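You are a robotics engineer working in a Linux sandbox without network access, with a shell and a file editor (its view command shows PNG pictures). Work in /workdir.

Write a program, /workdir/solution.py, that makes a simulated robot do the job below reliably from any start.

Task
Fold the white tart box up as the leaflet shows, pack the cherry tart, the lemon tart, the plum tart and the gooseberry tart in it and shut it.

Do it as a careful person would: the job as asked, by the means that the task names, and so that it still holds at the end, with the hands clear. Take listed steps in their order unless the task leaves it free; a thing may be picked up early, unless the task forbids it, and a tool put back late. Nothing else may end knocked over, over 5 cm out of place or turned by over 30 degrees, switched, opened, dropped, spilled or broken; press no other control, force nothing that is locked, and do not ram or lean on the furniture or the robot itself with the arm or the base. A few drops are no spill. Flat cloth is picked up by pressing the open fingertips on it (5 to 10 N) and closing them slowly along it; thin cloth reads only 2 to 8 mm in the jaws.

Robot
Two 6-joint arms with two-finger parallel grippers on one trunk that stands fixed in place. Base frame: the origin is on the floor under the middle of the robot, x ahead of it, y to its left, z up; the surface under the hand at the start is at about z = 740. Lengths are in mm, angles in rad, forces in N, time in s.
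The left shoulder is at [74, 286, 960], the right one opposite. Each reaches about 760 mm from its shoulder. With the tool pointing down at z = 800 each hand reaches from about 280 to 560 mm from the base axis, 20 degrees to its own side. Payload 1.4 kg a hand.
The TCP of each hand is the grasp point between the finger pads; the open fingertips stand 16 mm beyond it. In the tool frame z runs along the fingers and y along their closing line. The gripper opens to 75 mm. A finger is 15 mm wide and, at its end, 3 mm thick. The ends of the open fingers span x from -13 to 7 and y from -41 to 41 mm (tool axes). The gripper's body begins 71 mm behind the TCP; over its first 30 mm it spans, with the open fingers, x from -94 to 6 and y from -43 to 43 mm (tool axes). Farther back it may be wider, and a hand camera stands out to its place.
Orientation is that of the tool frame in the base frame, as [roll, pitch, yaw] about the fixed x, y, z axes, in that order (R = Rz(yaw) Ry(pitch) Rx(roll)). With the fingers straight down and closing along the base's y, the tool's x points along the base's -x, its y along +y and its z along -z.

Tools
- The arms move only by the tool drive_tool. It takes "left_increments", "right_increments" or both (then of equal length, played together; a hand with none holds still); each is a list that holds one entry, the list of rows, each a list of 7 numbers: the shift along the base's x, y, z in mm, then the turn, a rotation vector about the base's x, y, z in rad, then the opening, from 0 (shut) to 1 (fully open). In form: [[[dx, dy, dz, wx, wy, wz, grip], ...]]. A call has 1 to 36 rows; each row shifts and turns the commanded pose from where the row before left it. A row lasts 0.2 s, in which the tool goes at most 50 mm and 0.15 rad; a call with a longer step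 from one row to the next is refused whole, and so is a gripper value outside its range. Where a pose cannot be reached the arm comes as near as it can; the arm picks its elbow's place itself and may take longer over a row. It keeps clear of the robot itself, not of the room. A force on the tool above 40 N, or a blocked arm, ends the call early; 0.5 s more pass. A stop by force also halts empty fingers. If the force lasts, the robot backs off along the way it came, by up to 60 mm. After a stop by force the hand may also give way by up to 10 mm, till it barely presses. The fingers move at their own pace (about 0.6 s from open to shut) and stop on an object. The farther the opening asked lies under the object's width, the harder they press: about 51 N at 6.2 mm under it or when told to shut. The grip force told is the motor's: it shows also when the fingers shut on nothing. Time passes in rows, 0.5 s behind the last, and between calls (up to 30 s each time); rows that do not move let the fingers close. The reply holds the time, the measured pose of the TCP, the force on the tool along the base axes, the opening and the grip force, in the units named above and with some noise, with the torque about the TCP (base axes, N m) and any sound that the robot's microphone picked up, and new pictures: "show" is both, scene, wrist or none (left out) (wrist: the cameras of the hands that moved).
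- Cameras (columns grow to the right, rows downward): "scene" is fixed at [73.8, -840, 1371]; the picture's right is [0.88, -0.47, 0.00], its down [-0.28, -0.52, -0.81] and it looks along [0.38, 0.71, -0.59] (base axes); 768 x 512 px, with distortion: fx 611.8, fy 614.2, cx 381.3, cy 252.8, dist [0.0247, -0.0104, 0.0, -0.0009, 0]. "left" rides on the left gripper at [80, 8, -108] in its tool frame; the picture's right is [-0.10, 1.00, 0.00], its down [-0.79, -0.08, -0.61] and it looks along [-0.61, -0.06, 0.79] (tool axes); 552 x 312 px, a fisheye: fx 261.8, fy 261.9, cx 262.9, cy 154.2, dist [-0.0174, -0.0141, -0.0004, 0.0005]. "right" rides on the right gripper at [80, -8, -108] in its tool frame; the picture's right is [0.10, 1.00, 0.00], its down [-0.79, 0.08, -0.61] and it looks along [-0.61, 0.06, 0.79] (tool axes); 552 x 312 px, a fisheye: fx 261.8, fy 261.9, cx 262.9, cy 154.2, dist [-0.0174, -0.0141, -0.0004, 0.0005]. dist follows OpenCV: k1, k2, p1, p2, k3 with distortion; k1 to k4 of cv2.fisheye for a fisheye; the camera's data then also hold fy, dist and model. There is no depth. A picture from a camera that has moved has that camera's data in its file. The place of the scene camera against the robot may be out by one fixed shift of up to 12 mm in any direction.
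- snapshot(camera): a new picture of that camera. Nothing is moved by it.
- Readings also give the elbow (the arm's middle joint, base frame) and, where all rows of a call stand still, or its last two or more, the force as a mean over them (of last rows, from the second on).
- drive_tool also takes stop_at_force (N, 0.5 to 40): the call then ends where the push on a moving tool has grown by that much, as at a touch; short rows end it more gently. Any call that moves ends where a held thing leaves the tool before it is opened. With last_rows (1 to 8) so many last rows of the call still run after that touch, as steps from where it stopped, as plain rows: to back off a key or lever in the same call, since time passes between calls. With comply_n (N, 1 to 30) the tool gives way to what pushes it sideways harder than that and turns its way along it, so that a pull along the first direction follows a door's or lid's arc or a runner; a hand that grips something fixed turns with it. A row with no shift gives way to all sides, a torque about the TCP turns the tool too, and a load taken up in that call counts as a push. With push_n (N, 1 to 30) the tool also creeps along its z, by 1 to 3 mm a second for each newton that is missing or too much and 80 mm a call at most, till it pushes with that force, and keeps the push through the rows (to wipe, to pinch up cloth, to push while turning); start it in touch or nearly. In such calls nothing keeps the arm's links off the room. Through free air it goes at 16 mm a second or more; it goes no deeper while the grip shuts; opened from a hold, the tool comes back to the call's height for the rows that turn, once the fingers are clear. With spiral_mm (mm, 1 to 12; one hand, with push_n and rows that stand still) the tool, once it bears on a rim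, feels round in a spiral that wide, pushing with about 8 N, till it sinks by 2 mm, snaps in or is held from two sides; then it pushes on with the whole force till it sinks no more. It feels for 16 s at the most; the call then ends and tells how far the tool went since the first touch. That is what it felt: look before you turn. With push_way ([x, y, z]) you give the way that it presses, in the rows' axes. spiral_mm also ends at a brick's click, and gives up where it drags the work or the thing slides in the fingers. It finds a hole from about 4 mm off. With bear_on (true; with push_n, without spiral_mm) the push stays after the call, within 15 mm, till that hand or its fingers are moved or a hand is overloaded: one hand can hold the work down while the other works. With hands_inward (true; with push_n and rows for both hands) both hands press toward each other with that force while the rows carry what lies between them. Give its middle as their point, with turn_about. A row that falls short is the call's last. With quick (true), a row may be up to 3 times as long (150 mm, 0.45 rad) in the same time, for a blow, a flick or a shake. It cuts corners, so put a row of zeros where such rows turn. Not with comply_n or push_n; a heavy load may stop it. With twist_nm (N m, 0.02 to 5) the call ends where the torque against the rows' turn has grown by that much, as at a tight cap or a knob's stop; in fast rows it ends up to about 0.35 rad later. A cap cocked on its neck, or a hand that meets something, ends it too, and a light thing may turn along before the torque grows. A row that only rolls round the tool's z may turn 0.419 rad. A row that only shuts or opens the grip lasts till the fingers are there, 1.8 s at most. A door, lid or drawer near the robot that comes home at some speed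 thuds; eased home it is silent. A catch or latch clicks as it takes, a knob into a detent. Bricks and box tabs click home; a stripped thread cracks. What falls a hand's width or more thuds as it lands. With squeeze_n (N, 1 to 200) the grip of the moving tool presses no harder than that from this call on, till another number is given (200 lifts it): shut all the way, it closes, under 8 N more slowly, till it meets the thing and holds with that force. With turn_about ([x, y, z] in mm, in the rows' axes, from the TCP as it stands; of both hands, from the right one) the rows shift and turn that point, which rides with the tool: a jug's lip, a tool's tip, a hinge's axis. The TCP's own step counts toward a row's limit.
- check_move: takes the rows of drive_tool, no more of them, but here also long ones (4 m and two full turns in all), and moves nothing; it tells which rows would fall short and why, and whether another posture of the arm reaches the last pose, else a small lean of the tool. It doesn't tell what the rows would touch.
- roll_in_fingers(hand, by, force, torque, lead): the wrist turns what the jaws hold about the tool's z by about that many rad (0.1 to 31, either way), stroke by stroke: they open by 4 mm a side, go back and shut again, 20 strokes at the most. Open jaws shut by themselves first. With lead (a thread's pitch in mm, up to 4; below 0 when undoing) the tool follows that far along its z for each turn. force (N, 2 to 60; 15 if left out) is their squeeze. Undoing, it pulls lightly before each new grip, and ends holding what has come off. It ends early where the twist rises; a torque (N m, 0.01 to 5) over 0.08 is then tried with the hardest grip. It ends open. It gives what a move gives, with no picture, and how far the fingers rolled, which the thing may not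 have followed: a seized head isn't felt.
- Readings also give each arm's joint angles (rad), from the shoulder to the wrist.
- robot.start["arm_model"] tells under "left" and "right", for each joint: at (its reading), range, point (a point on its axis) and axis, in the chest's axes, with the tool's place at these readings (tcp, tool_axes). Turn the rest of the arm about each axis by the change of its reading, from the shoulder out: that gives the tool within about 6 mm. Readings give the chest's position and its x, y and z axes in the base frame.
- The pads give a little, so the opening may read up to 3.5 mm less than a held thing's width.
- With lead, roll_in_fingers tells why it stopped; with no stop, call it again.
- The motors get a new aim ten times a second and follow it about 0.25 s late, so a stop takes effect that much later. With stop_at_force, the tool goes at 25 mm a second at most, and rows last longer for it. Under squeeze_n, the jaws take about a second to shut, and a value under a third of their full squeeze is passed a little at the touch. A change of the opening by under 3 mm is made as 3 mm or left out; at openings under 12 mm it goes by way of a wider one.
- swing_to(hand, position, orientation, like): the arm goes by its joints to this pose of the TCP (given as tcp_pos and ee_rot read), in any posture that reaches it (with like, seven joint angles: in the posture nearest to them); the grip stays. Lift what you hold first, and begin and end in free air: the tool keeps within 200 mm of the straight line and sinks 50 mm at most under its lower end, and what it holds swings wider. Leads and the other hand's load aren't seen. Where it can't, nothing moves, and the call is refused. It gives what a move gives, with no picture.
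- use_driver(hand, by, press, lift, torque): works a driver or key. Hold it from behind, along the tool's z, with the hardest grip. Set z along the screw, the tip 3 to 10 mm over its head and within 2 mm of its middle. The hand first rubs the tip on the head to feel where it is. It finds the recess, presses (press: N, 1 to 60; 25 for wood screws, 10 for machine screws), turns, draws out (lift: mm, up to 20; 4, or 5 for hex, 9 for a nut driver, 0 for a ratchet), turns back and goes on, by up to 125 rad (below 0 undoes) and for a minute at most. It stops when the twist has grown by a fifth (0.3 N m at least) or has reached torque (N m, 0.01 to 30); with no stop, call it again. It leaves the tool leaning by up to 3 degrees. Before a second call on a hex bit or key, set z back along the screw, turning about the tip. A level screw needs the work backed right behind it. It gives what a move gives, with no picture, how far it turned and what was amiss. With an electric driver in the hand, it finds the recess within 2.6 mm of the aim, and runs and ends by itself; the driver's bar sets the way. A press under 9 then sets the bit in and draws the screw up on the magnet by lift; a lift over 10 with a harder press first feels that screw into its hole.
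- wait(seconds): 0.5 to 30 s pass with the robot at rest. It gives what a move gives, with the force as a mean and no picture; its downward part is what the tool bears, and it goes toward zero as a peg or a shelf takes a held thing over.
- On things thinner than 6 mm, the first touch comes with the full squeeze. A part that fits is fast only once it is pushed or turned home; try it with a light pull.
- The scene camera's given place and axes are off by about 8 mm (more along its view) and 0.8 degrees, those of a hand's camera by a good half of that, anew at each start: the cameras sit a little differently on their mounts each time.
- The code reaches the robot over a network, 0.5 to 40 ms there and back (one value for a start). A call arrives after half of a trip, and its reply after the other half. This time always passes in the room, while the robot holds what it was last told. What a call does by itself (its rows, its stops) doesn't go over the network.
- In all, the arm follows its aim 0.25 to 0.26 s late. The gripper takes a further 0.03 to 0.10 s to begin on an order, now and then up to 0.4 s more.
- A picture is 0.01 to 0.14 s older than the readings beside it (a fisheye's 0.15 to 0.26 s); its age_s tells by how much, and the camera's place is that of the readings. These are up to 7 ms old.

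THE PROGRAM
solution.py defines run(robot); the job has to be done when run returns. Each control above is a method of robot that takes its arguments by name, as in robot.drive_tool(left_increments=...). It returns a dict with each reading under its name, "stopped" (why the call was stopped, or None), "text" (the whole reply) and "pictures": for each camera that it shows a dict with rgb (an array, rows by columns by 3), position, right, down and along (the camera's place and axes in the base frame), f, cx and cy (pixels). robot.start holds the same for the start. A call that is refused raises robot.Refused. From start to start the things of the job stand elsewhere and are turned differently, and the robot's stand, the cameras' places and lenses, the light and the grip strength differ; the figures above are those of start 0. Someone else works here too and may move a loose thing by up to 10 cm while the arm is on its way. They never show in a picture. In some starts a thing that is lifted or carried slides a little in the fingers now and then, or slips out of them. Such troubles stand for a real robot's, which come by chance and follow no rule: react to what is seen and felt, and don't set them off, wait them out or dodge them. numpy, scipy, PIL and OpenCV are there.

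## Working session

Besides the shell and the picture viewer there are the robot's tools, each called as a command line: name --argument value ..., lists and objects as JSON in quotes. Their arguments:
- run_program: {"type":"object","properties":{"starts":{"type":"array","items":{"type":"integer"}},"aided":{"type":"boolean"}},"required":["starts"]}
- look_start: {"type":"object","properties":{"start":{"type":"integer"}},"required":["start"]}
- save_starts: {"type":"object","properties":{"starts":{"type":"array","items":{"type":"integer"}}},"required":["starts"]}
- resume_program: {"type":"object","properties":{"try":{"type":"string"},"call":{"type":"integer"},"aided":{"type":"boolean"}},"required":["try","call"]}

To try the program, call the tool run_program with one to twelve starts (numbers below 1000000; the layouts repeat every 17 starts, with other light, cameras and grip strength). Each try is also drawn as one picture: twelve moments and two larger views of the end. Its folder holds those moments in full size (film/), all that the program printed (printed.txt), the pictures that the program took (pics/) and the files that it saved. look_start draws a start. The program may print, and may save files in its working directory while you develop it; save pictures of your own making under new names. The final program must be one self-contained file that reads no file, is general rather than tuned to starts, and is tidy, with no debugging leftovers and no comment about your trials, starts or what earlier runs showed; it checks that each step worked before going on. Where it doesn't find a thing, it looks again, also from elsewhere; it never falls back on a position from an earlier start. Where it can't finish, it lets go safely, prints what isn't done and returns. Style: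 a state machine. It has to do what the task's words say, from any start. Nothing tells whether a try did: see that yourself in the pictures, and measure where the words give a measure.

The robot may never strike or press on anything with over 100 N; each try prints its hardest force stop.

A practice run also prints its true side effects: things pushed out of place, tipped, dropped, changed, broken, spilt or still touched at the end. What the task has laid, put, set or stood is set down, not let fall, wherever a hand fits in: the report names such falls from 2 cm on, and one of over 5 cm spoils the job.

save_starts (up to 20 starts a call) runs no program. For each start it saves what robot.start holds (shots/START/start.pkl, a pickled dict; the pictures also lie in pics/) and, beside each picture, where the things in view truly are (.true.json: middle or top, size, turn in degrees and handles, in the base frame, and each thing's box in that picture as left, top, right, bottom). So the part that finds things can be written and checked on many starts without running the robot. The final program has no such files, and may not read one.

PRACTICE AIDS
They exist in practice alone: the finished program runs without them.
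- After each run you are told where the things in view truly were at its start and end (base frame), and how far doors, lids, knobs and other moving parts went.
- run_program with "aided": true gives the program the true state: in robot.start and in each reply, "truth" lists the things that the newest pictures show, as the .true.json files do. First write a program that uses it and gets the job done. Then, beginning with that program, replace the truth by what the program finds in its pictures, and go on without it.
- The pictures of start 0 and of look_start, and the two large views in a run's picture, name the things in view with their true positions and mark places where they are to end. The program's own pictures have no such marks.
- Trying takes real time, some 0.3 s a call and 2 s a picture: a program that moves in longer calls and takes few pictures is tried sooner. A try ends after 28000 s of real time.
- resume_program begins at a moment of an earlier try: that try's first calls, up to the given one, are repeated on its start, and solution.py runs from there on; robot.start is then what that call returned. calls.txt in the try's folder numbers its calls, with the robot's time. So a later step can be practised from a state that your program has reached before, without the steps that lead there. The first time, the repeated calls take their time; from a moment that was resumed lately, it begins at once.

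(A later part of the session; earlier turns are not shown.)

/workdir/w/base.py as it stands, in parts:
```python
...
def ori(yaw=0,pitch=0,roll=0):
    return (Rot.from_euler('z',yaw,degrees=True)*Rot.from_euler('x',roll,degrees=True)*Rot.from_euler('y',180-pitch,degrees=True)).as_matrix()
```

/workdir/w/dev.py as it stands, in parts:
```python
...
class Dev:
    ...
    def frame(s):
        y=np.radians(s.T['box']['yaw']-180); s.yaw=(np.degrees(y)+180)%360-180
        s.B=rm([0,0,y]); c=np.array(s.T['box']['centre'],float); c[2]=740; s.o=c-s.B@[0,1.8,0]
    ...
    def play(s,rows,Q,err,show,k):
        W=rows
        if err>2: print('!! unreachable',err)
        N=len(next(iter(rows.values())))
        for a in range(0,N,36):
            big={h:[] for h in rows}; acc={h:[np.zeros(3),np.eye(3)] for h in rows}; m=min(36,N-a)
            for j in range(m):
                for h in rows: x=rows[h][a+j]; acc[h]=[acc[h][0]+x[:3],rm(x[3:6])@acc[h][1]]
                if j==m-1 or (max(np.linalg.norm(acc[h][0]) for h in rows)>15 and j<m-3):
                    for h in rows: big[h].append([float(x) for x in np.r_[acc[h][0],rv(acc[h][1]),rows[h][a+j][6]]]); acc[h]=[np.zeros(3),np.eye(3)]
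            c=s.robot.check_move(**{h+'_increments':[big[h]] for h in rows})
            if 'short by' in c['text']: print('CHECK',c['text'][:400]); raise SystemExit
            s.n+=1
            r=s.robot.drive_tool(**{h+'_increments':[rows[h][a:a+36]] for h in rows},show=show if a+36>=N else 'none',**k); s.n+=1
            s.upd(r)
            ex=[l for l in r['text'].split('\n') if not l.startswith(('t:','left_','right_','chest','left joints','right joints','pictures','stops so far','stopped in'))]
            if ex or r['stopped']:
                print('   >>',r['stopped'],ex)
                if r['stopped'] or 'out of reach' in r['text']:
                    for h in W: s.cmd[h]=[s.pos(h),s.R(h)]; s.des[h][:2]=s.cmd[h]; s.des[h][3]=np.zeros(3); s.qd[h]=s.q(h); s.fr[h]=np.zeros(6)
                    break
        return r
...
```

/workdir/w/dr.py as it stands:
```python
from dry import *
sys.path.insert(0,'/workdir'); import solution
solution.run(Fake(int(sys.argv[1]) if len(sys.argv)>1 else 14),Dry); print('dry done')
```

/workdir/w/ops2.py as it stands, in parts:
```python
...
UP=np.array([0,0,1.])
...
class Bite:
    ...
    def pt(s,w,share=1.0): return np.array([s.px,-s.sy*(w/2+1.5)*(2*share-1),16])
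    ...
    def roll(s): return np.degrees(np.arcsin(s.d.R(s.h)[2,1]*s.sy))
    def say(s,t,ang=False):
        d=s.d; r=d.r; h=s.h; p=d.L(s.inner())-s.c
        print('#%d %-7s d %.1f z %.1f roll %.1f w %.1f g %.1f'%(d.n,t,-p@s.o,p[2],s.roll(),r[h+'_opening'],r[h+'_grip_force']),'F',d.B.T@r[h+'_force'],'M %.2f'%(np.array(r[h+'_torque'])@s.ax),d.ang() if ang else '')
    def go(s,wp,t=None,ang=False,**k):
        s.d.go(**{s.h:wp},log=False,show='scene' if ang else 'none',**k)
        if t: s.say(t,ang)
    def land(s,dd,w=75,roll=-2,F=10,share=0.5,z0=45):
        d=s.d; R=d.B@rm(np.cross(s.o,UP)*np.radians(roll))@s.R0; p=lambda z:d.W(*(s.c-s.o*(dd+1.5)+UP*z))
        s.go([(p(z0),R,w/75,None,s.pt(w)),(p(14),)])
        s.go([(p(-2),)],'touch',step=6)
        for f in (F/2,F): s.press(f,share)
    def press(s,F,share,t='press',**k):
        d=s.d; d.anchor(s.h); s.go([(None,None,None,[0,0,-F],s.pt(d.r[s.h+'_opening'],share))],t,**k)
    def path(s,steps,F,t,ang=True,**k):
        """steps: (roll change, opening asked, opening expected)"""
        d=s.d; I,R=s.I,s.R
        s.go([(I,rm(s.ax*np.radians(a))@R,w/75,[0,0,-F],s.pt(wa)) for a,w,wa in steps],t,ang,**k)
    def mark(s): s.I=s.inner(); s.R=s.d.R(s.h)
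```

run_program --starts '[14]' --aided true

```text
start 14: the program ran to its end; ended at 26 s after 34 calls; force stops 0; side effects: none; picture: runs/031_start14/film.png
truly, at the start (base frame, mm): white tart box middle [415.0, 49.0, 741.0], turned 170.0 degrees; cherry tart middle [439.0, 442.0, 750.0], turned 147.0 degrees; white tart box inside top [414.0, 47.0, 743.0], turned 170.0 degrees; lemon tart middle [543.0, 374.0, 750.0], turned -117.0 degrees; plum tart middle [332.0, -359.0, 750.0], turned -134.0 degrees; gooseberry tart middle [640.0, -308.0, 750.0], turned 64.0 degrees; white tart box right front ear middle [330.0, 179.0, 741.0], turned to -0.0 degrees (shut 90.0, open 0.0); white tart box wall top middle [440.0, 187.0, 741.0], turned to -0.0 degrees (shut 90.0, open 0.0); white tart box front wall middle [435.0, 159.0, 741.0], turned to -0.0 degrees (shut 90.0, open 0.0); white tart box inner wall middle [445.0, 215.0, 741.0], turned to -0.0 degrees (shut 90.0, open 0.0); white tart box right lid wing middle [279.0, -153.0, 741.0], turned to 0.0 degrees (shut 90.0, open 0.0); white tart box right side middle [309.0, 68.0, 741.0], turned to -0.0 degrees (shut 90.0, open 0.0); white tart box right back ear middle [289.0, -42.0, 741.0], turned to 0.0 degrees (shut 90.0, open 0.0); white tart box lid middle [375.0, -167.0, 741.0], turned to 0.0 degrees (shut 90.0, open 0.0); white tart box back wall middle [394.0, -62.0, 741.0], turned to -0.0 degrees (shut 90.0, open 0.0); white tart box lid flap middle [356.0, -268.0, 741.0], turned to 0.0 degrees (shut 90.0, open 0.0)
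truly, at the end (base frame, mm): white tart box middle [413.0, 49.0, 742.0], turned 170.0 degrees; cherry tart middle [439.0, 442.0, 750.0], turned 147.0 degrees; white tart box inside top [413.0, 47.0, 743.0], turned 170.0 degrees; lemon tart middle [543.0, 374.0, 750.0], turned -117.0 degrees; plum tart middle [332.0, -359.0, 750.0], turned -134.0 degrees; gooseberry tart middle [640.0, -308.0, 750.0], turned 64.0 degrees; white tart box right side middle [307.0, 68.0, 742.0], turned to 0.0 degrees (shut 90.0, open 0.0); white tart box right front ear middle [328.0, 179.0, 742.0], turned to 0.0 degrees (shut 90.0, open 0.0); white tart box right back ear middle [288.0, -42.0, 742.0], turned to 0.0 degrees (shut 90.0, open 0.0); white tart box front wall middle [433.0, 159.0, 742.0], turned to 0.0 degrees (shut 90.0, open 0.0); white tart box back wall middle [393.0, -62.0, 742.0], turned to 0.0 degrees (shut 90.0, open 0.0); white tart box wall top middle [438.0, 188.0, 742.0], turned to -0.0 degrees (shut 90.0, open 0.0); white tart box inner wall middle [443.0, 216.0, 742.0], turned to -0.0 degrees (shut 90.0, open 0.0); white tart box lid flap middle [355.0, -268.0, 741.0], turned to 0.0 degrees (shut 90.0, open 0.0); white tart box left side middle [518.0, 30.0, 742.0], turned to 0.0 degrees (shut 90.0, open 0.0); white tart box right lid wing middle [278.0, -153.0, 742.0], turned to 0.0 degrees (shut 90.0, open 0.0)
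truly, parts that move: white tart box right front ear turns from 90 (shut) to 0 (open) degrees: -0 at the start, -0 to -0 on the way, 0 at the end; white tart box wall top turns from 90 (shut) to 0 (open) degrees: -0 at the start, -0 to -0 on the way, -0 at the end; white tart box front wall turns from 90 (shut) to 0 (open) degrees: -0 at the start, -0 to -0 on the way, 0 at the end; white tart box inner wall turns from 90 (shut) to 0 (open) degrees: -0 at the start, -0 to -0 on the way, -0 at the end; white tart box right lid wing turns from 90 (shut) to 0 (open) degrees: 0 at the start, 0 to 0 on the way, 0 at the end; white tart box right side turns from 90 (shut) to 0 (open) degrees: -0 at the start, -0 to -0 on the way, 0 at the end; white tart box right back ear turns from 90 (shut) to 0 (open) degrees: 0 at the start, 0 to 0 on the way, 0 at the end; white tart box lid turns from 90 (shut) to 0 (open) degrees: 0 at the start, 0 to 0 on the way, 0 at the end
#6 touch   d 20.0 z 2.5 roll -1.9 w 74.9 g 0.0 F [-0.7  1.2  4.8] M -0.12 
#8 press   d 19.7 z 2.5 roll -1.9 w 74.9 g 0.1 F [-0.6 -0.8  6.3] M -0.19 
#10 press   d 19.0 z 2.0 roll -2.0 w 74.9 g 0.1 F [ 0.3 -0.1 14.1] M 0.06 
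#12 press   d 15.3 z -0.3 roll -1.4 w 74.9 g 0.0 F [ 1.8  0.5 22.5] M 0.22 
#14 press   d 13.9 z -1.5 roll -1.0 w 74.9 g 0.0 F [ 2.1 -0.3 24.4] M -0.09 [415, 49, 741] y170 t0 
#16 close   d 12.1 z -1.3 roll -1.1 w 66.8 g 8.2 F [ 0.6 -0.1 24.6] M -0.34 [413, 49, 741] y170 t0 
#18 press   d 11.7 z -2.0 roll -1.0 w 66.8 g 7.9 F [-1.   0.2 25.8] M -0.61 
#20 roll3   d 10.7 z -1.0 roll 1.4 w 59.3 g 0.0 F [-1.3  0.3 24.1] M -0.75 [413, 49, 741] y170 t0 
#22 roll8   d 13.1 z 0.4 roll 5.7 w 59.0 g 0.1 F [-0.5  0.6 24. ] M -0.73 [413, 49, 741] y170 t0 
#24 roll15  d 15.3 z 0.4 roll 12.3 w 59.0 g 0.0 F [-0.7  0.5 24.1] M -0.69 [413, 49, 741] y170 t0 
#26 roll24  d 16.3 z 0.1 roll 21.3 w 58.5 g 0.0 F [-1.4 -0.1 23.4] M -0.59 [413, 49, 741] y170 t0 
#28 roll34  d 16.9 z -0.3 roll 31.3 w 58.2 g 0.1 F [-0.6 -0.1 23. ] M -0.47 [413, 49, 741] y170 t0 
#30 open    d 15.8 z 1.7 roll 32.0 w 74.6 g 0.0 F [ 1.8 -1.  11.3] M -0.31 [413, 49, 741] y170 t0 
#32 back    d 15.8 z 2.8 roll 8.3 w 74.9 g 0.0 F [ 0.1 -1.4  4.8] M -0.10 [413, 49, 741] y170 t0 
#34 up      d 9.5 z 66.0 roll 9.2 w 74.9 g 0.0 F [-0.6 -0.2 -0.4] M 0.02 [413, 49, 742] y170 t0
```

```bash
cd /workdir; cat > solution.py <<'E'
import sys; sys.path.insert(0,'/workdir/w')
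from ops2 import *
def run(robot,Dev=Dev):
    d=Dev(robot,('031_start14',18))
    b=Bite(d,'left',[-81.5,0,0],[-1,0,0],ori(-90,15))
    b.mark(); w=d.r['left_opening']
    b.go([(None,None,62/75,[0,0,-25])]*3,'sq',True,squeeze_n=10)
    for sh in (0.9,1.0):
        b.go([(None,None,None,[0,0,-25],b.pt(w,sh))],'sh',True)
    for a in (0.7,1.4,2.1,3,4,6,8):
        b.path([(a,62,w)],25,'roll%.1f'%a,rot=0.005)
E
```

```text
(no output)
```

resume_program --try "031_start14" --call 18 --aided true

```text
start 14: the program ran to its end; ended at 28 s after 20 calls; force stops 0; side effects: gk carton is still touched; gk carton right side is still touched; picture: runs/032_start14/film.png
truly, at the start (base frame, mm): white tart box middle [415.0, 49.0, 741.0], turned 170.0 degrees; cherry tart middle [439.0, 442.0, 750.0], turned 147.0 degrees; white tart box inside top [414.0, 47.0, 743.0], turned 170.0 degrees; lemon tart middle [543.0, 374.0, 750.0], turned -117.0 degrees; plum tart middle [332.0, -359.0, 750.0], turned -134.0 degrees; gooseberry tart middle [640.0, -308.0, 750.0], turned 64.0 degrees; white tart box right front ear middle [330.0, 179.0, 741.0], turned to -0.0 degrees (shut 90.0, open 0.0); white tart box wall top middle [440.0, 187.0, 741.0], turned to -0.0 degrees (shut 90.0, open 0.0); white tart box front wall middle [435.0, 159.0, 741.0], turned to -0.0 degrees (shut 90.0, open 0.0); white tart box inner wall middle [445.0, 215.0, 741.0], turned to -0.0 degrees (shut 90.0, open 0.0); white tart box right lid wing middle [279.0, -153.0, 741.0], turned to 0.0 degrees (shut 90.0, open 0.0); white tart box right side middle [309.0, 68.0, 741.0], turned to -0.0 degrees (shut 90.0, open 0.0); white tart box right back ear middle [289.0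, -42.0, 741.0], turned to 0.0 degrees (shut 90.0, open 0.0); white tart box lid middle [375.0, -167.0, 741.0], turned to 0.0 degrees (shut 90.0, open 0.0); white tart box back wall middle [394.0, -62.0, 741.0], turned to -0.0 degrees (shut 90.0, open 0.0); white tart box lid flap middle [356.0, -268.0, 741.0], turned to 0.0 degrees (shut 90.0, open 0.0)
truly, at the end (base frame, mm): white tart box middle [413.0, 49.0, 741.0], turned 170.0 degrees; cherry tart middle [439.0, 442.0, 750.0], turned 147.0 degrees; white tart box inside top [413.0, 47.0, 743.0], turned 170.0 degrees; lemon tart middle [543.0, 374.0, 750.0], turned -117.0 degrees; plum tart middle [332.0, -359.0, 750.0], turned -134.0 degrees; gooseberry tart middle [640.0, -308.0, 750.0], turned 64.0 degrees; white tart box right side middle [308.0, 68.0, 745.0], turned to 8.5 degrees (shut 90.0, open 0.0); white tart box right back ear middle [288.0, -42.0, 745.0], turned to 0.0 degrees (shut 90.0, open 0.0); white tart box right front ear middle [328.0, 179.0, 745.0], turned to 0.0 degrees (shut 90.0, open 0.0); white tart box front wall middle [433.0, 159.0, 742.0], turned to 0.0 degrees (shut 90.0, open 0.0); white tart box back wall middle [393.0, -62.0, 742.0], turned to 0.0 degrees (shut 90.0, open 0.0); white tart box wall top middle [438.0, 188.0, 742.0], turned to -0.0 degrees (shut 90.0, open 0.0); white tart box inner wall middle [444.0, 216.0, 742.0], turned to -0.0 degrees (shut 90.0, open 0.0); white tart box left side middle [519.0, 30.0, 742.0], turned to 0.0 degrees (shut 90.0, open 0.0); white tart box right lid wing middle [278.0, -153.0, 742.0], turned to 0.0 degrees (shut 90.0, open 0.0); white tart box lid flap middle [356.0, -268.0, 742.0], turned to 0.0 degrees (shut 90.0, open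 0.0)
truly, parts that move: white tart box right front ear turns from 90 (shut) to 0 (open) degrees: -0 at the start, -0 to -0 on the way, 0 at the end; white tart box wall top turns from 90 (shut) to 0 (open) degrees: -0 at the start, -0 to -0 on the way, -0 at the end; white tart box front wall turns from 90 (shut) to 0 (open) degrees: -0 at the start, -0 to -0 on the way, 0 at the end; white tart box inner wall turns from 90 (shut) to 0 (open) degrees: -0 at the start, -0 to -0 on the way, -0 at the end; white tart box right lid wing turns from 90 (shut) to 0 (open) degrees: 0 at the start, 0 to 0 on the way, 0 at the end; white tart box right side turns from 90 (shut) to 0 (open) degrees: -0 at the start, -0 to 8.5 on the way, 8.5 at the end; white tart box right back ear turns from 90 (shut) to 0 (open) degrees: 0 at the start, 0 to 0 on the way, 0 at the end; white tart box lid turns from 90 (shut) to 0 (open) degrees: 0 at the start, 0 to 0 on the way, 0 at the end
#20 sq      d 11.5 z -2.4 roll -1.0 w 66.8 g 7.1 F [-0.7 -0.3 25.6] M -0.62 [413, 49, 741] y170 t0 
#22 sh      d 10.6 z -3.5 roll -0.7 w 66.8 g 7.9 F [-1.1  0.7 24.5] M -0.82 [413, 49, 741] y170 t0 
#24 sh      d 10.7 z -3.3 roll -0.5 w 66.8 g 7.6 F [ 0.5 -0.  25.4] M -0.87 [413, 49, 741] y170 t0 
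#26 roll0.7 d 10.6 z -3.8 roll -0.1 w 66.8 g 6.6 F [-1.8  1.  24.6] M -0.93 [413, 49, 741] y170 t0 
#28 roll1.4 d 9.5 z -3.6 roll 0.9 w 65.0 g 13.4 F [-1.6  0.7 26. ] M -0.90 [413, 49, 741] y170 t0 RS=0.8
#30 roll2.1 d 9.4 z -3.7 roll 1.0 w 65.0 g 13.9 F [-1.4 -0.5 24.7] M -0.94 [413, 49, 741] y170 t0 RS=1.1
#32 roll3.0 d 9.7 z -3.4 roll 1.9 w 65.0 g 13.9 F [-1.8 -0.2 25.5] M -0.94 [413, 49, 741] y170 t0 RS=2.3
#34 roll4.0 d 9.9 z -3.6 roll 3.3 w 64.7 g 12.9 F [-1.6  0.3 24.9] M -0.95 [413, 49, 741] y170 t0 RS=4.2
#36 roll6.0 d 10.4 z -2.5 roll 5.0 w 64.7 g 12.8 F [-2.4 -0.2 25.5] M -0.97 [413, 49, 741] y170 t0 RS=6.6
#38 roll8.0 d 11.9 z -1.6 roll 6.2 w 64.5 g 11.8 F [-0.7  0.6 26. ] M -0.96 [413, 49, 741] y170 t0 RS=8.5
```

```bash
cd /workdir; cat > solution.py <<'E'
import sys; sys.path.insert(0,'/workdir/w')
from ops2 import *
def run(robot,Dev=Dev):
    d=Dev(robot,('032_start14',38))
    b=Bite(d,'left',[-81.5,0,0],[-1,0,0],ori(-90,15))
    b.mark(); w=d.r['left_opening']
    for a in (3,6,10,15,20,26,32,40):
        b.path([(a,58,d.r['left_opening'])],25,'roll%.1f'%a,rot=0.015)
E
cat runs/032_start14/calls.txt | tail -5
```

```text
34 24.2 s drive_tool
35 24.3 s check_move
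36 26.2 s drive_tool
37 26.2 s check_move
38 28.2 s drive_tool
```

resume_program --try "032_start14" --call 38 --aided true

```text
start 14: the program ran to its end; ended at 42 s after 16 calls; force stops 1, the hardest at 45 N; side effects: gk carton is still touched; picture: runs/033_start14/film.png
truly, at the start (base frame, mm): white tart box middle [415.0, 49.0, 741.0], turned 170.0 degrees; cherry tart middle [439.0, 442.0, 750.0], turned 147.0 degrees; white tart box inside top [414.0, 47.0, 743.0], turned 170.0 degrees; lemon tart middle [543.0, 374.0, 750.0], turned -117.0 degrees; plum tart middle [332.0, -359.0, 750.0], turned -134.0 degrees; gooseberry tart middle [640.0, -308.0, 750.0], turned 64.0 degrees; white tart box right front ear middle [330.0, 179.0, 741.0], turned to -0.0 degrees (shut 90.0, open 0.0); white tart box wall top middle [440.0, 187.0, 741.0], turned to -0.0 degrees (shut 90.0, open 0.0); white tart box front wall middle [435.0, 159.0, 741.0], turned to -0.0 degrees (shut 90.0, open 0.0); white tart box inner wall middle [445.0, 215.0, 741.0], turned to -0.0 degrees (shut 90.0, open 0.0); white tart box right lid wing middle [279.0, -153.0, 741.0], turned to 0.0 degrees (shut 90.0, open 0.0); white tart box right side middle [309.0, 68.0, 741.0], turned to -0.0 degrees (shut 90.0, open 0.0); white tart box right back ear middle [289.0, -42.0, 741.0], turned to 0.0 degrees (shut 90.0, open 0.0); white tart box lid middle [375.0, -167.0, 741.0], turned to 0.0 degrees (shut 90.0, open 0.0); white tart box back wall middle [394.0, -62.0, 741.0], turned to -0.0 degrees (shut 90.0, open 0.0); white tart box lid flap middle [356.0, -268.0, 741.0], turned to 0.0 degrees (shut 90.0, open 0.0)
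truly, at the end (base frame, mm): white tart box middle [410.0, 51.0, 741.0], turned 170.0 degrees; cherry tart middle [439.0, 442.0, 750.0], turned 147.0 degrees; white tart box inside top [410.0, 49.0, 743.0], turned 170.0 degrees; lemon tart middle [543.0, 374.0, 750.0], turned -117.0 degrees; plum tart middle [332.0, -359.0, 750.0], turned -134.0 degrees; gooseberry tart middle [640.0, -308.0, 750.0], turned 64.0 degrees; white tart box right side middle [305.0, 69.0, 742.0], turned to 0.0 degrees (shut 90.0, open 0.0); white tart box right back ear middle [286.0, -41.0, 742.0], turned to 0.0 degrees (shut 90.0, open 0.0); white tart box right front ear middle [324.0, 180.0, 742.0], turned to 0.0 degrees (shut 90.0, open 0.0); white tart box back wall middle [391.0, -60.0, 742.0], turned to 0.0 degrees (shut 90.0, open 0.0); white tart box front wall middle [430.0, 161.0, 742.0], turned to 0.0 degrees (shut 90.0, open 0.0); white tart box left side middle [516.0, 32.0, 742.0], turned to 0.0 degrees (shut 90.0, open 0.0); white tart box inner wall middle [440.0, 218.0, 742.0], turned to -0.0 degrees (shut 90.0, open 0.0); white tart box left back ear middle [496.0, -78.0, 742.0], turned to 0.0 degrees (shut 90.0, open 0.0); white tart box left front ear middle [535.0, 143.0, 742.0], turned to 0.0 degrees (shut 90.0, open 0.0); white tart box right lid wing middle [276.0, -152.0, 742.0], turned to 0.0 degrees (shut 90.0, open 0.0)
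truly, parts that move: white tart box right front ear turns from 90 (shut) to 0 (open) degrees: -0 at the start, -0 to -0 on the way, 0 at the end; white tart box wall top turns from 90 (shut) to 0 (open) degrees: -0 at the start, -0 to -0 on the way, -0 at the end; white tart box front wall turns from 90 (shut) to 0 (open) degrees: -0 at the start, -0 to -0 on the way, 0 at the end; white tart box inner wall turns from 90 (shut) to 0 (open) degrees: -0 at the start, -0 to -0 on the way, -0 at the end; white tart box right lid wing turns from 90 (shut) to 0 (open) degrees: 0 at the start, 0 to 0 on the way, 0 at the end; white tart box right side turns from 90 (shut) to 0 (open) degrees: -0 at the start, -0 to 11.6 on the way, 0 at the end; white tart box right back ear turns from 90 (shut) to 0 (open) degrees: 0 at the start, 0 to 0 on the way, 0 at the end; white tart box lid turns from 90 (shut) to 0 (open) degrees: 0 at the start, 0 to 0 on the way, 0 at the end
#40 roll3.0 d 13.9 z -1.0 roll 8.4 w 64.5 g 10.4 F [-2.2 -0.4 26. ] M -1.03 [413, 49, 741] y170 t0 RS=11.6
#42 roll6.0 d 14.2 z -0.3 roll 10.8 w 58.8 g 0.1 F [-0.4  0.  25.5] M -0.70 [413, 49, 741] y170 t0 
#44 roll10.0 d 15.6 z -0.2 roll 15.2 w 58.5 g 0.1 F [-0.7  0.2 26.8] M -0.75 [413, 49, 741] y170 t0 
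#46 roll15.0 d 15.8 z -0.3 roll 19.9 w 58.5 g 0.0 F [-1.3  0.8 25.7] M -0.65 [413, 49, 741] y170 t0 
#48 roll20.0 d 16.6 z -0.1 roll 25.1 w 58.2 g 0.0 F [-1.4 -0.7 26.5] M -0.61 [413, 49, 741] y170 t0 
#50 roll26.0 d 17.3 z -0.6 roll 30.7 w 58.0 g 0.1 F [-0.7  0.6 26.2] M -0.49 [413, 49, 741] y170 t0 
#52 roll32.0 d 17.3 z -1.1 roll 36.6 w 57.7 g 0.0 F [-1.1  1.1 25.7] M -0.41 [413, 49, 741] y170 t0 
!! unreachable 160.55134423012498
   >> stopped in row 7 (left hand): the force on the tool passed its limit at 45 N (the readings are from after the stop); the commanded pose is now the measured one []
#54 roll40.0 d 10.7 z 3.7 roll 42.1 w 59.0 g 0.0 F [2.1 0.1 3.5] M -0.12 [410, 51, 741] y170 t0
```

```bash
cd /workdir; python - <<'E'
s=open('w/dev.py').read()
s=s.replace("        if err>2: print('!! unreachable',err)\n","        if err>2: print('!! unreachable',err)\n        if err>8: raise SystemExit\n")
open('w/dev.py','w').write(s)
s=open('w/ops2.py').read()
s=s.replace("def path(s,steps,F,t,ang=True,**k):","def path(s,steps,F,t,ang=True,H=0,**k):").replace("w/75,[0,0,-F],s.pt(wa)) for","w/75,-F*UP-H*d.B@s.o,s.pt(wa)) for")
open('w/ops2.py','w').write(s)
E
cat > solution.py <<'E'
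import sys; sys.path.insert(0,'/workdir/w')
from ops2 import *
def run(robot,Dev=Dev):
    d=Dev(robot,('031_start14',18))
    b=Bite(d,'left',[-81.5,0,0],[-1,0,0],ori(-90,15))
    b.mark(); w=d.r['left_opening']
    b.go([(None,None,0,-28*UP-5*d.B@b.o)]*5,'sq',True,squeeze_n=16)
    b.mark()
    for a in (2,7,12,17,23,30):
        b.path([(a,0,d.r['left_opening'])],28,'roll%.1f'%a,rot=0.02,H=5)
E
```

```text
(no output)
```

resume_program --try "031_start14" --call 18 --aided true

```text
start 14: the program ran to its end; ended at 27 s after 14 calls; force stops 0; side effects: gk carton is still touched; picture: runs/034_start14/film.png
truly, at the start (base frame, mm): white tart box middle [415.0, 49.0, 741.0], turned 170.0 degrees; cherry tart middle [439.0, 442.0, 750.0], turned 147.0 degrees; white tart box inside top [414.0, 47.0, 743.0], turned 170.0 degrees; lemon tart middle [543.0, 374.0, 750.0], turned -117.0 degrees; plum tart middle [332.0, -359.0, 750.0], turned -134.0 degrees; gooseberry tart middle [640.0, -308.0, 750.0], turned 64.0 degrees; white tart box right front ear middle [330.0, 179.0, 741.0], turned to -0.0 degrees (shut 90.0, open 0.0); white tart box wall top middle [440.0, 187.0, 741.0], turned to -0.0 degrees (shut 90.0, open 0.0); white tart box front wall middle [435.0, 159.0, 741.0], turned to -0.0 degrees (shut 90.0, open 0.0); white tart box inner wall middle [445.0, 215.0, 741.0], turned to -0.0 degrees (shut 90.0, open 0.0); white tart box right lid wing middle [279.0, -153.0, 741.0], turned to 0.0 degrees (shut 90.0, open 0.0); white tart box right side middle [309.0, 68.0, 741.0], turned to -0.0 degrees (shut 90.0, open 0.0); white tart box right back ear middle [289.0, -42.0, 741.0], turned to 0.0 degrees (shut 90.0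, open 0.0); white tart box lid middle [375.0, -167.0, 741.0], turned to 0.0 degrees (shut 90.0, open 0.0); white tart box back wall middle [394.0, -62.0, 741.0], turned to -0.0 degrees (shut 90.0, open 0.0); white tart box lid flap middle [356.0, -268.0, 741.0], turned to 0.0 degrees (shut 90.0, open 0.0)
truly, at the end (base frame, mm): white tart box middle [413.0, 49.0, 741.0], turned 170.0 degrees; cherry tart middle [439.0, 442.0, 750.0], turned 147.0 degrees; white tart box inside top [413.0, 47.0, 743.0], turned 170.0 degrees; lemon tart middle [543.0, 374.0, 750.0], turned -117.0 degrees; plum tart middle [332.0, -359.0, 750.0], turned -134.0 degrees; gooseberry tart middle [640.0, -308.0, 750.0], turned 64.0 degrees; white tart box right side middle [308.0, 68.0, 742.0], turned to 0.6 degrees (shut 90.0, open 0.0); white tart box right front ear middle [328.0, 179.0, 742.0], turned to 0.0 degrees (shut 90.0, open 0.0); white tart box right back ear middle [288.0, -42.0, 742.0], turned to 0.0 degrees (shut 90.0, open 0.0); white tart box front wall middle [433.0, 159.0, 742.0], turned to 0.0 degrees (shut 90.0, open 0.0); white tart box back wall middle [393.0, -62.0, 742.0], turned to 0.1 degrees (shut 90.0, open 0.0); white tart box wall top middle [438.0, 188.0, 742.0], turned to -0.0 degrees (shut 90.0, open 0.0); white tart box left side middle [519.0, 30.0, 742.0], turned to 0.0 degrees (shut 90.0, open 0.0); white tart box inner wall middle [443.0, 216.0, 742.0], turned to 0.0 degrees (shut 90.0, open 0.0); white tart box left front ear middle [538.0, 141.0, 742.0], turned to 0.0 degrees (shut 90.0, open 0.0); white tart box left back ear middle [499.0, -80.0, 742.0], turned to 0.0 degrees (shut 90.0, open 0.0)
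truly, parts that move: white tart box right front ear turns from 90 (shut) to 0 (open) degrees: -0 at the start, -0 to -0 on the way, 0 at the end; white tart box wall top turns from 90 (shut) to 0 (open) degrees: -0 at the start, -0 to -0 on the way, -0 at the end; white tart box front wall turns from 90 (shut) to 0 (open) degrees: -0 at the start, -0 to -0 on the way, 0 at the end; white tart box inner wall turns from 90 (shut) to 0 (open) degrees: -0 at the start, -0 to -0 on the way, 0 at the end; white tart box right lid wing turns from 90 (shut) to 0 (open) degrees: 0 at the start, 0 to 0 on the way, 0 at the end; white tart box right side turns from 90 (shut) to 0 (open) degrees: -0 at the start, -0 to 2.8 on the way, 0.6 at the end; white tart box right back ear turns from 90 (shut) to 0 (open) degrees: 0 at the start, 0 to 0 on the way, 0 at the end; white tart box lid turns from 90 (shut) to 0 (open) degrees: 0 at the start, 0 to 0 on the way, 0 at the end
#20 sq      d 16.0 z -1.6 roll -1.8 w 66.3 g 13.7 F [-4.8 -0.1 27.2] M -0.35 [413, 49, 741] y170 t0 RS=0.5
#22 roll2.0 d 14.9 z -3.3 roll 0.5 w 66.0 g 12.6 F [-6.1  0.8 27.7] M -0.91 [413, 49, 741] y170 t0 RS=2.8
#24 roll7.0 d 17.0 z 0.2 roll 3.6 w 48.9 g 0.0 F [-3.4 -0.8 28.4] M -0.65 [413, 49, 741] y170 t0 RS=0.6
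#26 roll12.0 d 17.2 z -0.1 roll 7.1 w 20.3 g 0.0 F [-4.6  1.4 27.8] M -0.27 [413, 49, 741] y170 t0 RS=0.6
#28 roll17.0 d 18.7 z -0.4 roll 12.3 w 0.0 g 44.1 F [-4.5  0.3 27.6] M 0.05 [413, 49, 741] y170 t0 RS=0.6
#30 roll23.0 d 19.9 z -1.4 roll 20.3 w 0.0 g 44.5 F [-4.9  0.9 30.2] M 0.20 [413, 49, 741] y170 t0 RS=0.6
#32 roll30.0 d 20.4 z -2.2 roll 27.2 w 0.0 g 44.2 F [-6.1  0.5 29.5] M 0.31 [413, 49, 741] y170 t0 RS=0.6
```

```bash
cd /workdir; cat > solution.py <<'E'
import sys; sys.path.insert(0,'/workdir/w')
from ops2 import *
def run(robot,Dev=Dev):
    d=Dev(robot,('034_start14',22))
    b=Bite(d,'left',[-81.5,0,0],[-1,0,0],ori(-90,15))
    b.mark()
    for a in (0,0.5,1,1.5,2,2.5,3,4,5,6,7):
        d.go(left=(b.I,rm(b.ax*np.radians(a))@b.R,0,-28*UP-5*d.B@b.o,b.pt(d.r['left_opening'])),log=False,show='both',rot=0.02)
        b.say('r%.1f'%a,True)
        if d.r['left_opening']<58: break
E
```

```text
(no output)
```

resume_program --try "034_start14" --call 22 --aided true

```text
start 14: the program ran to its end; ended at 27 s after 22 calls; force stops 0; side effects: gk carton is still touched; gk carton right side is still touched; picture: runs/035_start14/film.png
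truly, at the start (base frame, mm): white tart box middle [415.0, 49.0, 741.0], turned 170.0 degrees; cherry tart middle [439.0, 442.0, 750.0], turned 147.0 degrees; white tart box inside top [414.0, 47.0, 743.0], turned 170.0 degrees; lemon tart middle [543.0, 374.0, 750.0], turned -117.0 degrees; plum tart middle [332.0, -359.0, 750.0], turned -134.0 degrees; gooseberry tart middle [640.0, -308.0, 750.0], turned 64.0 degrees; white tart box right front ear middle [330.0, 179.0, 741.0], turned to -0.0 degrees (shut 90.0, open 0.0); white tart box wall top middle [440.0, 187.0, 741.0], turned to -0.0 degrees (shut 90.0, open 0.0); white tart box front wall middle [435.0, 159.0, 741.0], turned to -0.0 degrees (shut 90.0, open 0.0); white tart box inner wall middle [445.0, 215.0, 741.0], turned to -0.0 degrees (shut 90.0, open 0.0); white tart box right lid wing middle [279.0, -153.0, 741.0], turned to 0.0 degrees (shut 90.0, open 0.0); white tart box right side middle [309.0, 68.0, 741.0], turned to -0.0 degrees (shut 90.0, open 0.0); white tart box right back ear middle [289.0, -42.0, 741.0], turned to 0.0 degrees (shut 90.0, open 0.0); white tart box lid middle [375.0, -167.0, 741.0], turned to 0.0 degrees (shut 90.0, open 0.0); white tart box back wall middle [394.0, -62.0, 741.0], turned to -0.0 degrees (shut 90.0, open 0.0); white tart box lid flap middle [356.0, -268.0, 741.0], turned to 0.0 degrees (shut 90.0, open 0.0)
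truly, at the end (base frame, mm): white tart box middle [414.0, 49.0, 741.0], turned 170.0 degrees; white tart box inside top [413.0, 47.0, 743.0], turned 170.0 degrees; lemon tart middle [543.0, 374.0, 750.0], turned -117.0 degrees; plum tart middle [332.0, -359.0, 750.0], turned -134.0 degrees; gooseberry tart middle [640.0, -308.0, 750.0], turned 64.0 degrees; white tart box right side middle [309.0, 68.0, 746.0], turned to 11.0 degrees (shut 90.0, open 0.0); white tart box right front ear middle [329.0, 178.0, 746.0], turned to 0.0 degrees (shut 90.0, open 0.0); white tart box right back ear middle [289.0, -42.0, 746.0], turned to 0.0 degrees (shut 90.0, open 0.0); white tart box front wall middle [434.0, 159.0, 742.0], turned to 0.0 degrees (shut 90.0, open 0.0); white tart box back wall middle [394.0, -62.0, 742.0], turned to 0.0 degrees (shut 90.0, open 0.0); white tart box wall top middle [439.0, 188.0, 742.0], turned to -0.0 degrees (shut 90.0, open 0.0); white tart box inner wall middle [444.0, 216.0, 742.0], turned to -0.0 degrees (shut 90.0, open 0.0); white tart box left side middle [519.0, 30.0, 742.0], turned to 0.0 degrees (shut 90.0, open 0.0); white tart box right lid wing middle [279.0, -153.0, 742.0], turned to 0.0 degrees (shut 90.0, open 0.0); white tart box lid flap middle [357.0, -268.0, 742.0], turned to 0.0 degrees (shut 90.0, open 0.0); white tart box left front ear middle [539.0, 141.0, 742.0], turned to 0.0 degrees (shut 90.0, open 0.0)
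truly, parts that move: white tart box right front ear turns from 90 (shut) to 0 (open) degrees: -0 at the start, -0 to -0 on the way, 0 at the end; white tart box wall top turns from 90 (shut) to 0 (open) degrees: -0 at the start, -0 to -0 on the way, -0 at the end; white tart box front wall turns from 90 (shut) to 0 (open) degrees: -0 at the start, -0 to -0 on the way, 0 at the end; white tart box inner wall turns from 90 (shut) to 0 (open) degrees: -0 at the start, -0 to -0 on the way, -0 at the end; white tart box right lid wing turns from 90 (shut) to 0 (open) degrees: 0 at the start, 0 to 0 on the way, 0 at the end; white tart box right side turns from 90 (shut) to 0 (open) degrees: -0 at the start, -0 to 11 on the way, 11 at the end; white tart box right back ear turns from 90 (shut) to 0 (open) degrees: 0 at the start, 0 to 0 on the way, 0 at the end; white tart box lid turns from 90 (shut) to 0 (open) degrees: 0 at the start, 0 to 0 on the way, 0 at the end
#24 r0.0    d 14.8 z -3.0 roll 0.5 w 66.0 g 12.2 F [-5.1  0.  29.3] M -0.89 [413, 49, 741] y170 t0 RS=2.8
#26 r0.5    d 14.8 z -3.4 roll 1.0 w 65.8 g 11.9 F [-6.   0.3 28.4] M -0.92 [413, 49, 741] y170 t0 RS=2.6
#28 r1.0    d 15.2 z -3.3 roll 1.3 w 65.8 g 11.6 F [-6.8  0.1 27.8] M -0.93 [413, 49, 741] y170 t0 RS=2.9
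#30 r1.5    d 15.3 z -3.3 roll 1.7 w 65.8 g 11.2 F [-6.2 -0.4 29.2] M -0.97 [413, 49, 741] y170 t0 RS=3.4
#32 r2.0    d 15.4 z -3.3 roll 2.0 w 65.8 g 10.9 F [-6.8 -0.3 28.6] M -0.99 [413, 49, 741] y170 t0 RS=4.0
#34 r2.5    d 15.4 z -3.2 roll 2.8 w 65.8 g 10.5 F [-5.9 -0.  27.9] M -0.98 [413, 49, 741] y170 t0 RS=5.1
#36 r3.0    d 15.5 z -3.4 roll 3.2 w 65.8 g 10.8 F [-6.2 -1.1 28.5] M -0.98 [414, 49, 741] y170 t0 RS=5.6
#38 r4.0    d 15.6 z -3.3 roll 4.1 w 65.5 g 10.7 F [-6.2  0.6 28.9] M -1.02 [414, 49, 741] y170 t0 RS=6.7
#40 r5.0    d 15.9 z -2.9 roll 4.9 w 65.5 g 10.5 F [-7.4 -0.8 29.8] M -0.99 [414, 49, 741] y170 t0 RS=8.0
#42 r6.0    d 16.1 z -2.9 roll 5.6 w 65.5 g 9.7 F [-6.7  0.8 29.8] M -1.01 [414, 49, 741] y170 t0 RS=8.9
#44 r7.0    d 16.4 z -2.8 roll 7.1 w 65.3 g 15.7 F [-7.3 -0.5 29.2] M -0.98 [414, 49, 741] y170 t0 RS=11.0
```

```bash
cd /workdir; ls runs/035_start14/pics | head -50; python - <<'E'
import cv2,glob,numpy as np
f=sorted(glob.glob('runs/035_start14/pics/*left.png'))
a=cv2.imread(f[1]); b=cv2.imread(f[-1])
cv2.imwrite('w/m.png',np.vstack([cv2.resize(x,None,fx=2,fy=2,interpolation=cv2.INTER_CUBIC) for x in (a,b)]))
E
```

```text
026_scene.json
026_scene.png
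028_left.json
028_left.png
028_scene.json
028_scene.png
030_left.json
030_left.png
030_scene.json
030_scene.png
032_left.json
032_left.png
032_scene.json
032_scene.png
034_left.json
034_left.png
034_scene.json
034_scene.png
036_left.json
036_left.png
036_scene.json
036_scene.png
038_left.json
038_left.png
038_scene.json
038_scene.png
040_left.json
040_left.png
040_scene.json
040_scene.png
042_left.json
042_left.png
042_scene.json
042_scene.png
044_left.json
044_left.png
044_scene.json
044_scene.png
046_left.json
046_left.png
046_scene.json
046_scene.png
048_left.json
048_left.png
048_scene.json
048_scene.png
```

View /workdir/w/m.png

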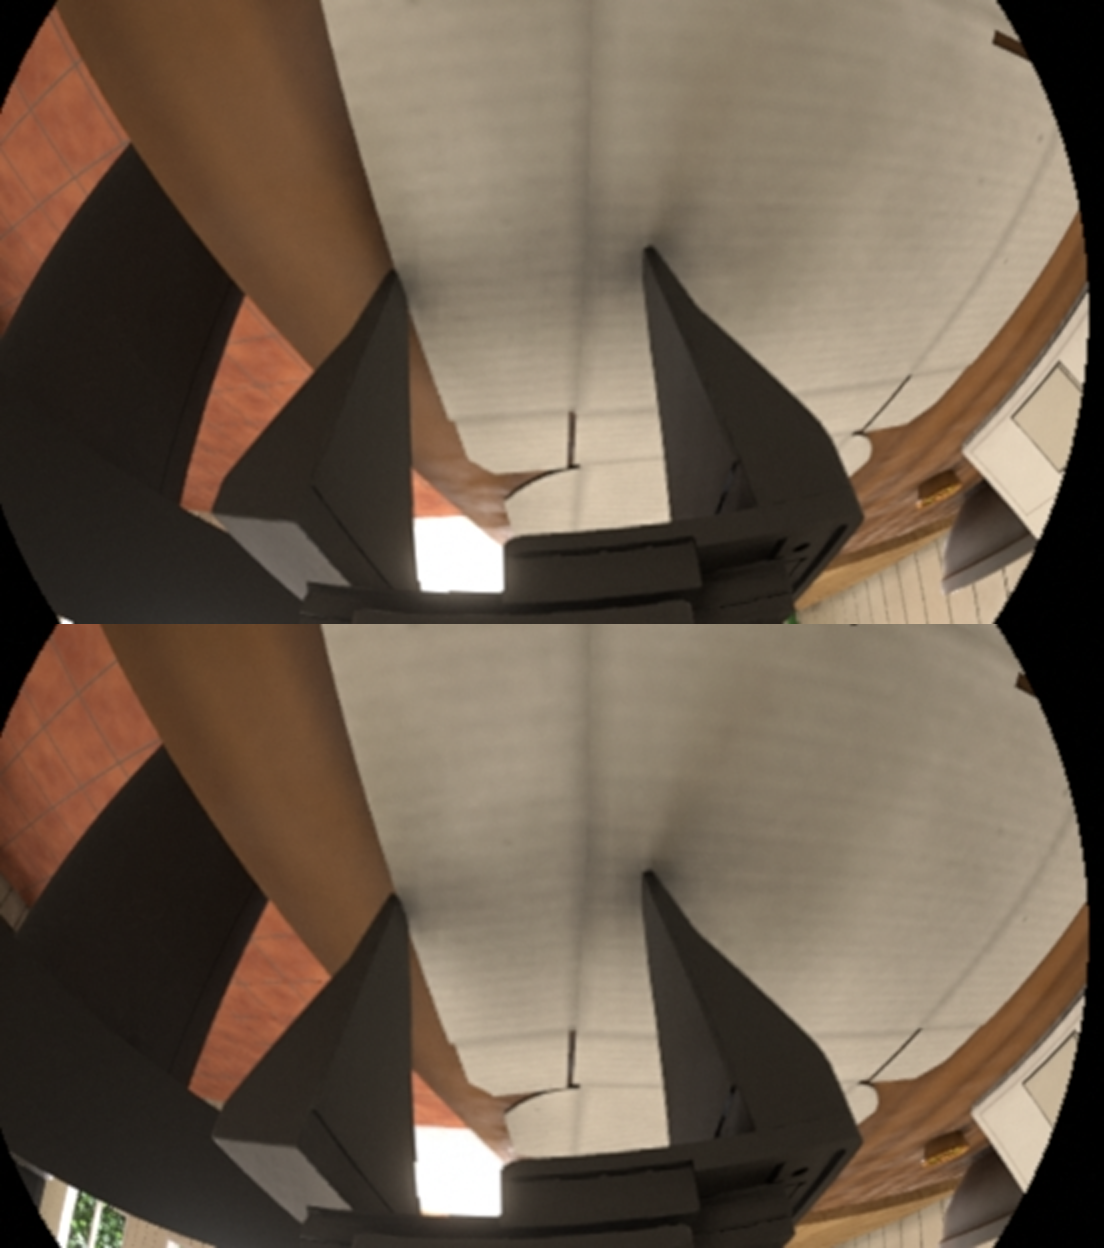

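```bash
cd /workdir; cat > solution.py <<'E'
import sys; sys.path.insert(0,'/workdir/w')
from ops2 import *
def run(robot,Dev=Dev):
    d=Dev(robot); d.frame(); h='left'
    d.go(right=(d.W(0,-330,220),d.B@ori(20,10)),log=False)
    for pitch in (15,3,28,-8):
      for rate,H,share in ((0.01,0,0.8),(0.04,0,0.8),(0.02,4,0.65),(0.1,4,0.8)):
        b=Bite(d,h,[-81.5,0,0],[-1,0,0],ori(-90,pitch)); say=b.say; b.say=lambda *a:0
        b.land(18,F=14,z0=25); r0=b.roll()
        b.press(27,0.6); b.press(27,share)
        w=75; Fv=-27*UP-H*d.B@b.o
        for i in range(7):
            w-=3.1; b.go([(None,None,w/75,Fv)]*2)
            if d.r[h+'_grip_force']>9: break
        g0=d.r[h+'_grip_force']; w0=d.r[h+'_opening']; b.mark(); r1=b.roll()
        b.path([(4.5,w,w0),(9,w-3.1,w0)],27,None,rot=rate,H=H)
        print('p',pitch,rate,H,share,'r0 %.1f r1 %.1f r2 %.1f ask %.1f w0 %.1f g0 %.1f -> w %.1f g %.1f'%(r0,r1,b.roll(),w,w0,g0,d.r[h+'_opening'],d.r[h+'_grip_force']),d.ang())
        b.path([(3,75,75)],10,None,False); b.path([(0,75,75)],0,None,False); b.go([(b.I+UP*25,)],None,True); d.frame()
E
python w/dr.py 14 | grep -v '^p ' | tail
```

```text
dry done
```

run_program --starts '[14]' --aided true

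```text
start 14: the program ran to its end; ended at 327 s after 482 calls; force stops 0; side effects: none; picture: runs/036_start14/film.png
truly, at the start (base frame, mm): white tart box middle [415.0, 49.0, 741.0], turned 170.0 degrees; cherry tart middle [439.0, 442.0, 750.0], turned 147.0 degrees; white tart box inside top [414.0, 47.0, 743.0], turned 170.0 degrees; lemon tart middle [543.0, 374.0, 750.0], turned -117.0 degrees; plum tart middle [332.0, -359.0, 750.0], turned -134.0 degrees; gooseberry tart middle [640.0, -308.0, 750.0], turned 64.0 degrees; white tart box right front ear middle [330.0, 179.0, 741.0], turned to -0.0 degrees (shut 90.0, open 0.0); white tart box wall top middle [440.0, 187.0, 741.0], turned to -0.0 degrees (shut 90.0, open 0.0); white tart box front wall middle [435.0, 159.0, 741.0], turned to -0.0 degrees (shut 90.0, open 0.0); white tart box inner wall middle [445.0, 215.0, 741.0], turned to -0.0 degrees (shut 90.0, open 0.0); white tart box right lid wing middle [279.0, -153.0, 741.0], turned to 0.0 degrees (shut 90.0, open 0.0); white tart box right side middle [309.0, 68.0, 741.0], turned to -0.0 degrees (shut 90.0, open 0.0); white tart box right back ear middle [289.0, -42.0, 741.0], turned to 0.0 degrees (shut 90.0, open 0.0); white tart box lid middle [375.0, -167.0, 741.0], turned to 0.0 degrees (shut 90.0, open 0.0); white tart box back wall middle [394.0, -62.0, 741.0], turned to -0.0 degrees (shut 90.0, open 0.0); white tart box lid flap middle [356.0, -268.0, 741.0], turned to 0.0 degrees (shut 90.0, open 0.0)
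truly, at the end (base frame, mm): white tart box middle [381.0, 53.0, 742.0], turned 172.0 degrees; cherry tart middle [439.0, 442.0, 750.0], turned 147.0 degrees; white tart box inside top [381.0, 52.0, 743.0], turned 172.0 degrees; lemon tart middle [543.0, 374.0, 750.0], turned -117.0 degrees; plum tart middle [332.0, -359.0, 750.0], turned -134.0 degrees; gooseberry tart middle [640.0, -308.0, 750.0], turned 64.0 degrees; white tart box right side middle [275.0, 69.0, 742.0], turned to 0.0 degrees (shut 90.0, open 0.0); white tart box right front ear middle [291.0, 180.0, 742.0], turned to 0.0 degrees (shut 90.0, open 0.0); white tart box right back ear middle [259.0, -42.0, 742.0], turned to 0.1 degrees (shut 90.0, open 0.0); white tart box front wall middle [397.0, 164.0, 742.0], turned to 0.1 degrees (shut 90.0, open 0.0); white tart box back wall middle [365.0, -58.0, 742.0], turned to 0.0 degrees (shut 90.0, open 0.0); white tart box wall top middle [401.0, 193.0, 742.0], turned to -0.0 degrees (shut 90.0, open 0.0); white tart box inner wall middle [405.0, 221.0, 742.0], turned to -0.0 degrees (shut 90.0, open 0.0); white tart box left side middle [487.0, 38.0, 742.0], turned to 0.0 degrees (shut 90.0, open 0.0); white tart box lid flap middle [335.0, -265.0, 742.0], turned to 0.0 degrees (shut 90.0, open 0.0); white tart box right lid wing middle [253.0, -153.0, 742.0], turned to 0.0 degrees (shut 90.0, open 0.0)
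truly, parts that move: white tart box right front ear turns from 90 (shut) to 0 (open) degrees: -0 at the start, -0 to 0.1 on the way, 0 at the end; white tart box wall top turns from 90 (shut) to 0 (open) degrees: -0 at the start, -0 to -0 on the way, -0 at the end; white tart box front wall turns from 90 (shut) to 0 (open) degrees: -0 at the start, -0 to 0.1 on the way, 0.1 at the end; white tart box inner wall turns from 90 (shut) to 0 (open) degrees: -0 at the start, -0 to -0 on the way, -0 at the end; white tart box right lid wing turns from 90 (shut) to 0 (open) degrees: 0 at the start, 0 to 0 on the way, 0 at the end; white tart box right side turns from 90 (shut) to 0 (open) degrees: -0 at the start, -0 to 10.8 on the way, 0 at the end; white tart box right back ear turns from 90 (shut) to 0 (open) degrees: 0 at the start, 0 to 0.1 on the way, 0.1 at the end; white tart box lid turns from 90 (shut) to 0 (open) degrees: 0 at the start, 0 to 0 on the way, 0 at the end
p 15 0.01 0 0.8 r0 -1.9 r1 -1.0 r2 7.4 ask 62.6 w0 64.2 g0 10.7 -> w 59.3 g 0.2 [413, 49, 741] y170 t0 RS=0.8
p 15 0.04 0 0.8 r0 -1.9 r1 -0.8 r2 7.8 ask 62.6 w0 64.0 g0 10.6 -> w 61.9 g 13.8 [410, 49, 741] y170 t0 RS=9.4
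p 15 0.02 4 0.65 r0 -1.8 r1 -2.1 r2 6.5 ask 59.5 w0 61.4 g0 10.0 -> w 57.7 g 8.3 [409, 50, 741] y170 t0 RS=9.4
p 15 0.1 4 0.8 r0 -1.5 r1 -2.0 r2 6.5 ask 62.6 w0 63.7 g0 9.5 -> w 61.6 g 14.4 [407, 50, 741] y170 t0 RS=9.5
p 3 0.01 0 0.8 r0 -1.4 r1 -1.0 r2 7.1 ask 62.6 w0 64.5 g0 11.4 -> w 61.1 g 12.3 [406, 50, 741] y170 t0 RS=10.2
p 3 0.04 0 0.8 r0 -1.4 r1 -1.0 r2 7.7 ask 59.5 w0 61.9 g0 12.1 -> w 59.0 g 12.9 [403, 50, 741] y170 t0 RS=10.2
p 3 0.02 4 0.65 r0 -1.4 r1 -1.8 r2 7.0 ask 56.4 w0 59.0 g0 12.6 -> w 55.9 g 13.1 [399, 51, 741] y171 t0 RS=9.8
p 3 0.1 4 0.8 r0 -1.4 r1 -1.6 r2 7.6 ask 59.5 w0 63.2 g0 22.0 -> w 55.9 g 0.0 [400, 49, 741] y171 t0 
p 28 0.01 0 0.8 r0 -2.1 r1 -1.7 r2 7.4 ask 59.5 w0 61.4 g0 10.5 -> w 58.5 g 12.9 [398, 50, 741] y171 t0 RS=10.8
p 28 0.04 0 0.8 r0 -1.7 r1 -1.8 r2 7.4 ask 59.5 w0 61.6 g0 10.1 -> w 57.7 g 7.6 [396, 51, 741] y171 t0 RS=10.3
p 28 0.02 4 0.65 r0 -1.6 r1 -3.1 r2 5.8 ask 56.4 w0 58.0 g0 10.9 -> w 55.4 g 13.8 [394, 51, 741] y171 t0 RS=9.8
p 28 0.1 4 0.8 r0 -1.7 r1 -2.4 r2 5.6 ask 56.4 w0 58.5 g0 12.1 -> w 56.2 g 15.3 [392, 52, 741] y171 t0 RS=9.7
p -8 0.01 0 0.8 r0 -1.2 r1 -0.2 r2 7.4 ask 59.5 w0 61.4 g0 10.6 -> w 58.2 g 11.8 [389, 52, 741] y171 t0 RS=9.2
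p -8 0.04 0 0.8 r0 -1.2 r1 -0.2 r2 7.7 ask 59.5 w0 61.9 g0 11.8 -> w 59.0 g 12.2 [386, 52, 741] y171 t0 RS=9.8
p -8 0.02 4 0.65 r0 -1.4 r1 -0.7 r2 7.7 ask 59.5 w0 61.9 g0 15.4 -> w 59.3 g 14.5 [384, 53, 741] y172 t0 RS=10.2
p -8 0.1 4 0.8 r0 -1.5 r1 -0.9 r2 7.3 ask 56.4 w0 58.5 g0 10.0 -> w 56.2 g 15.7 [381, 53, 741] y172 t0 RS=9.7
```

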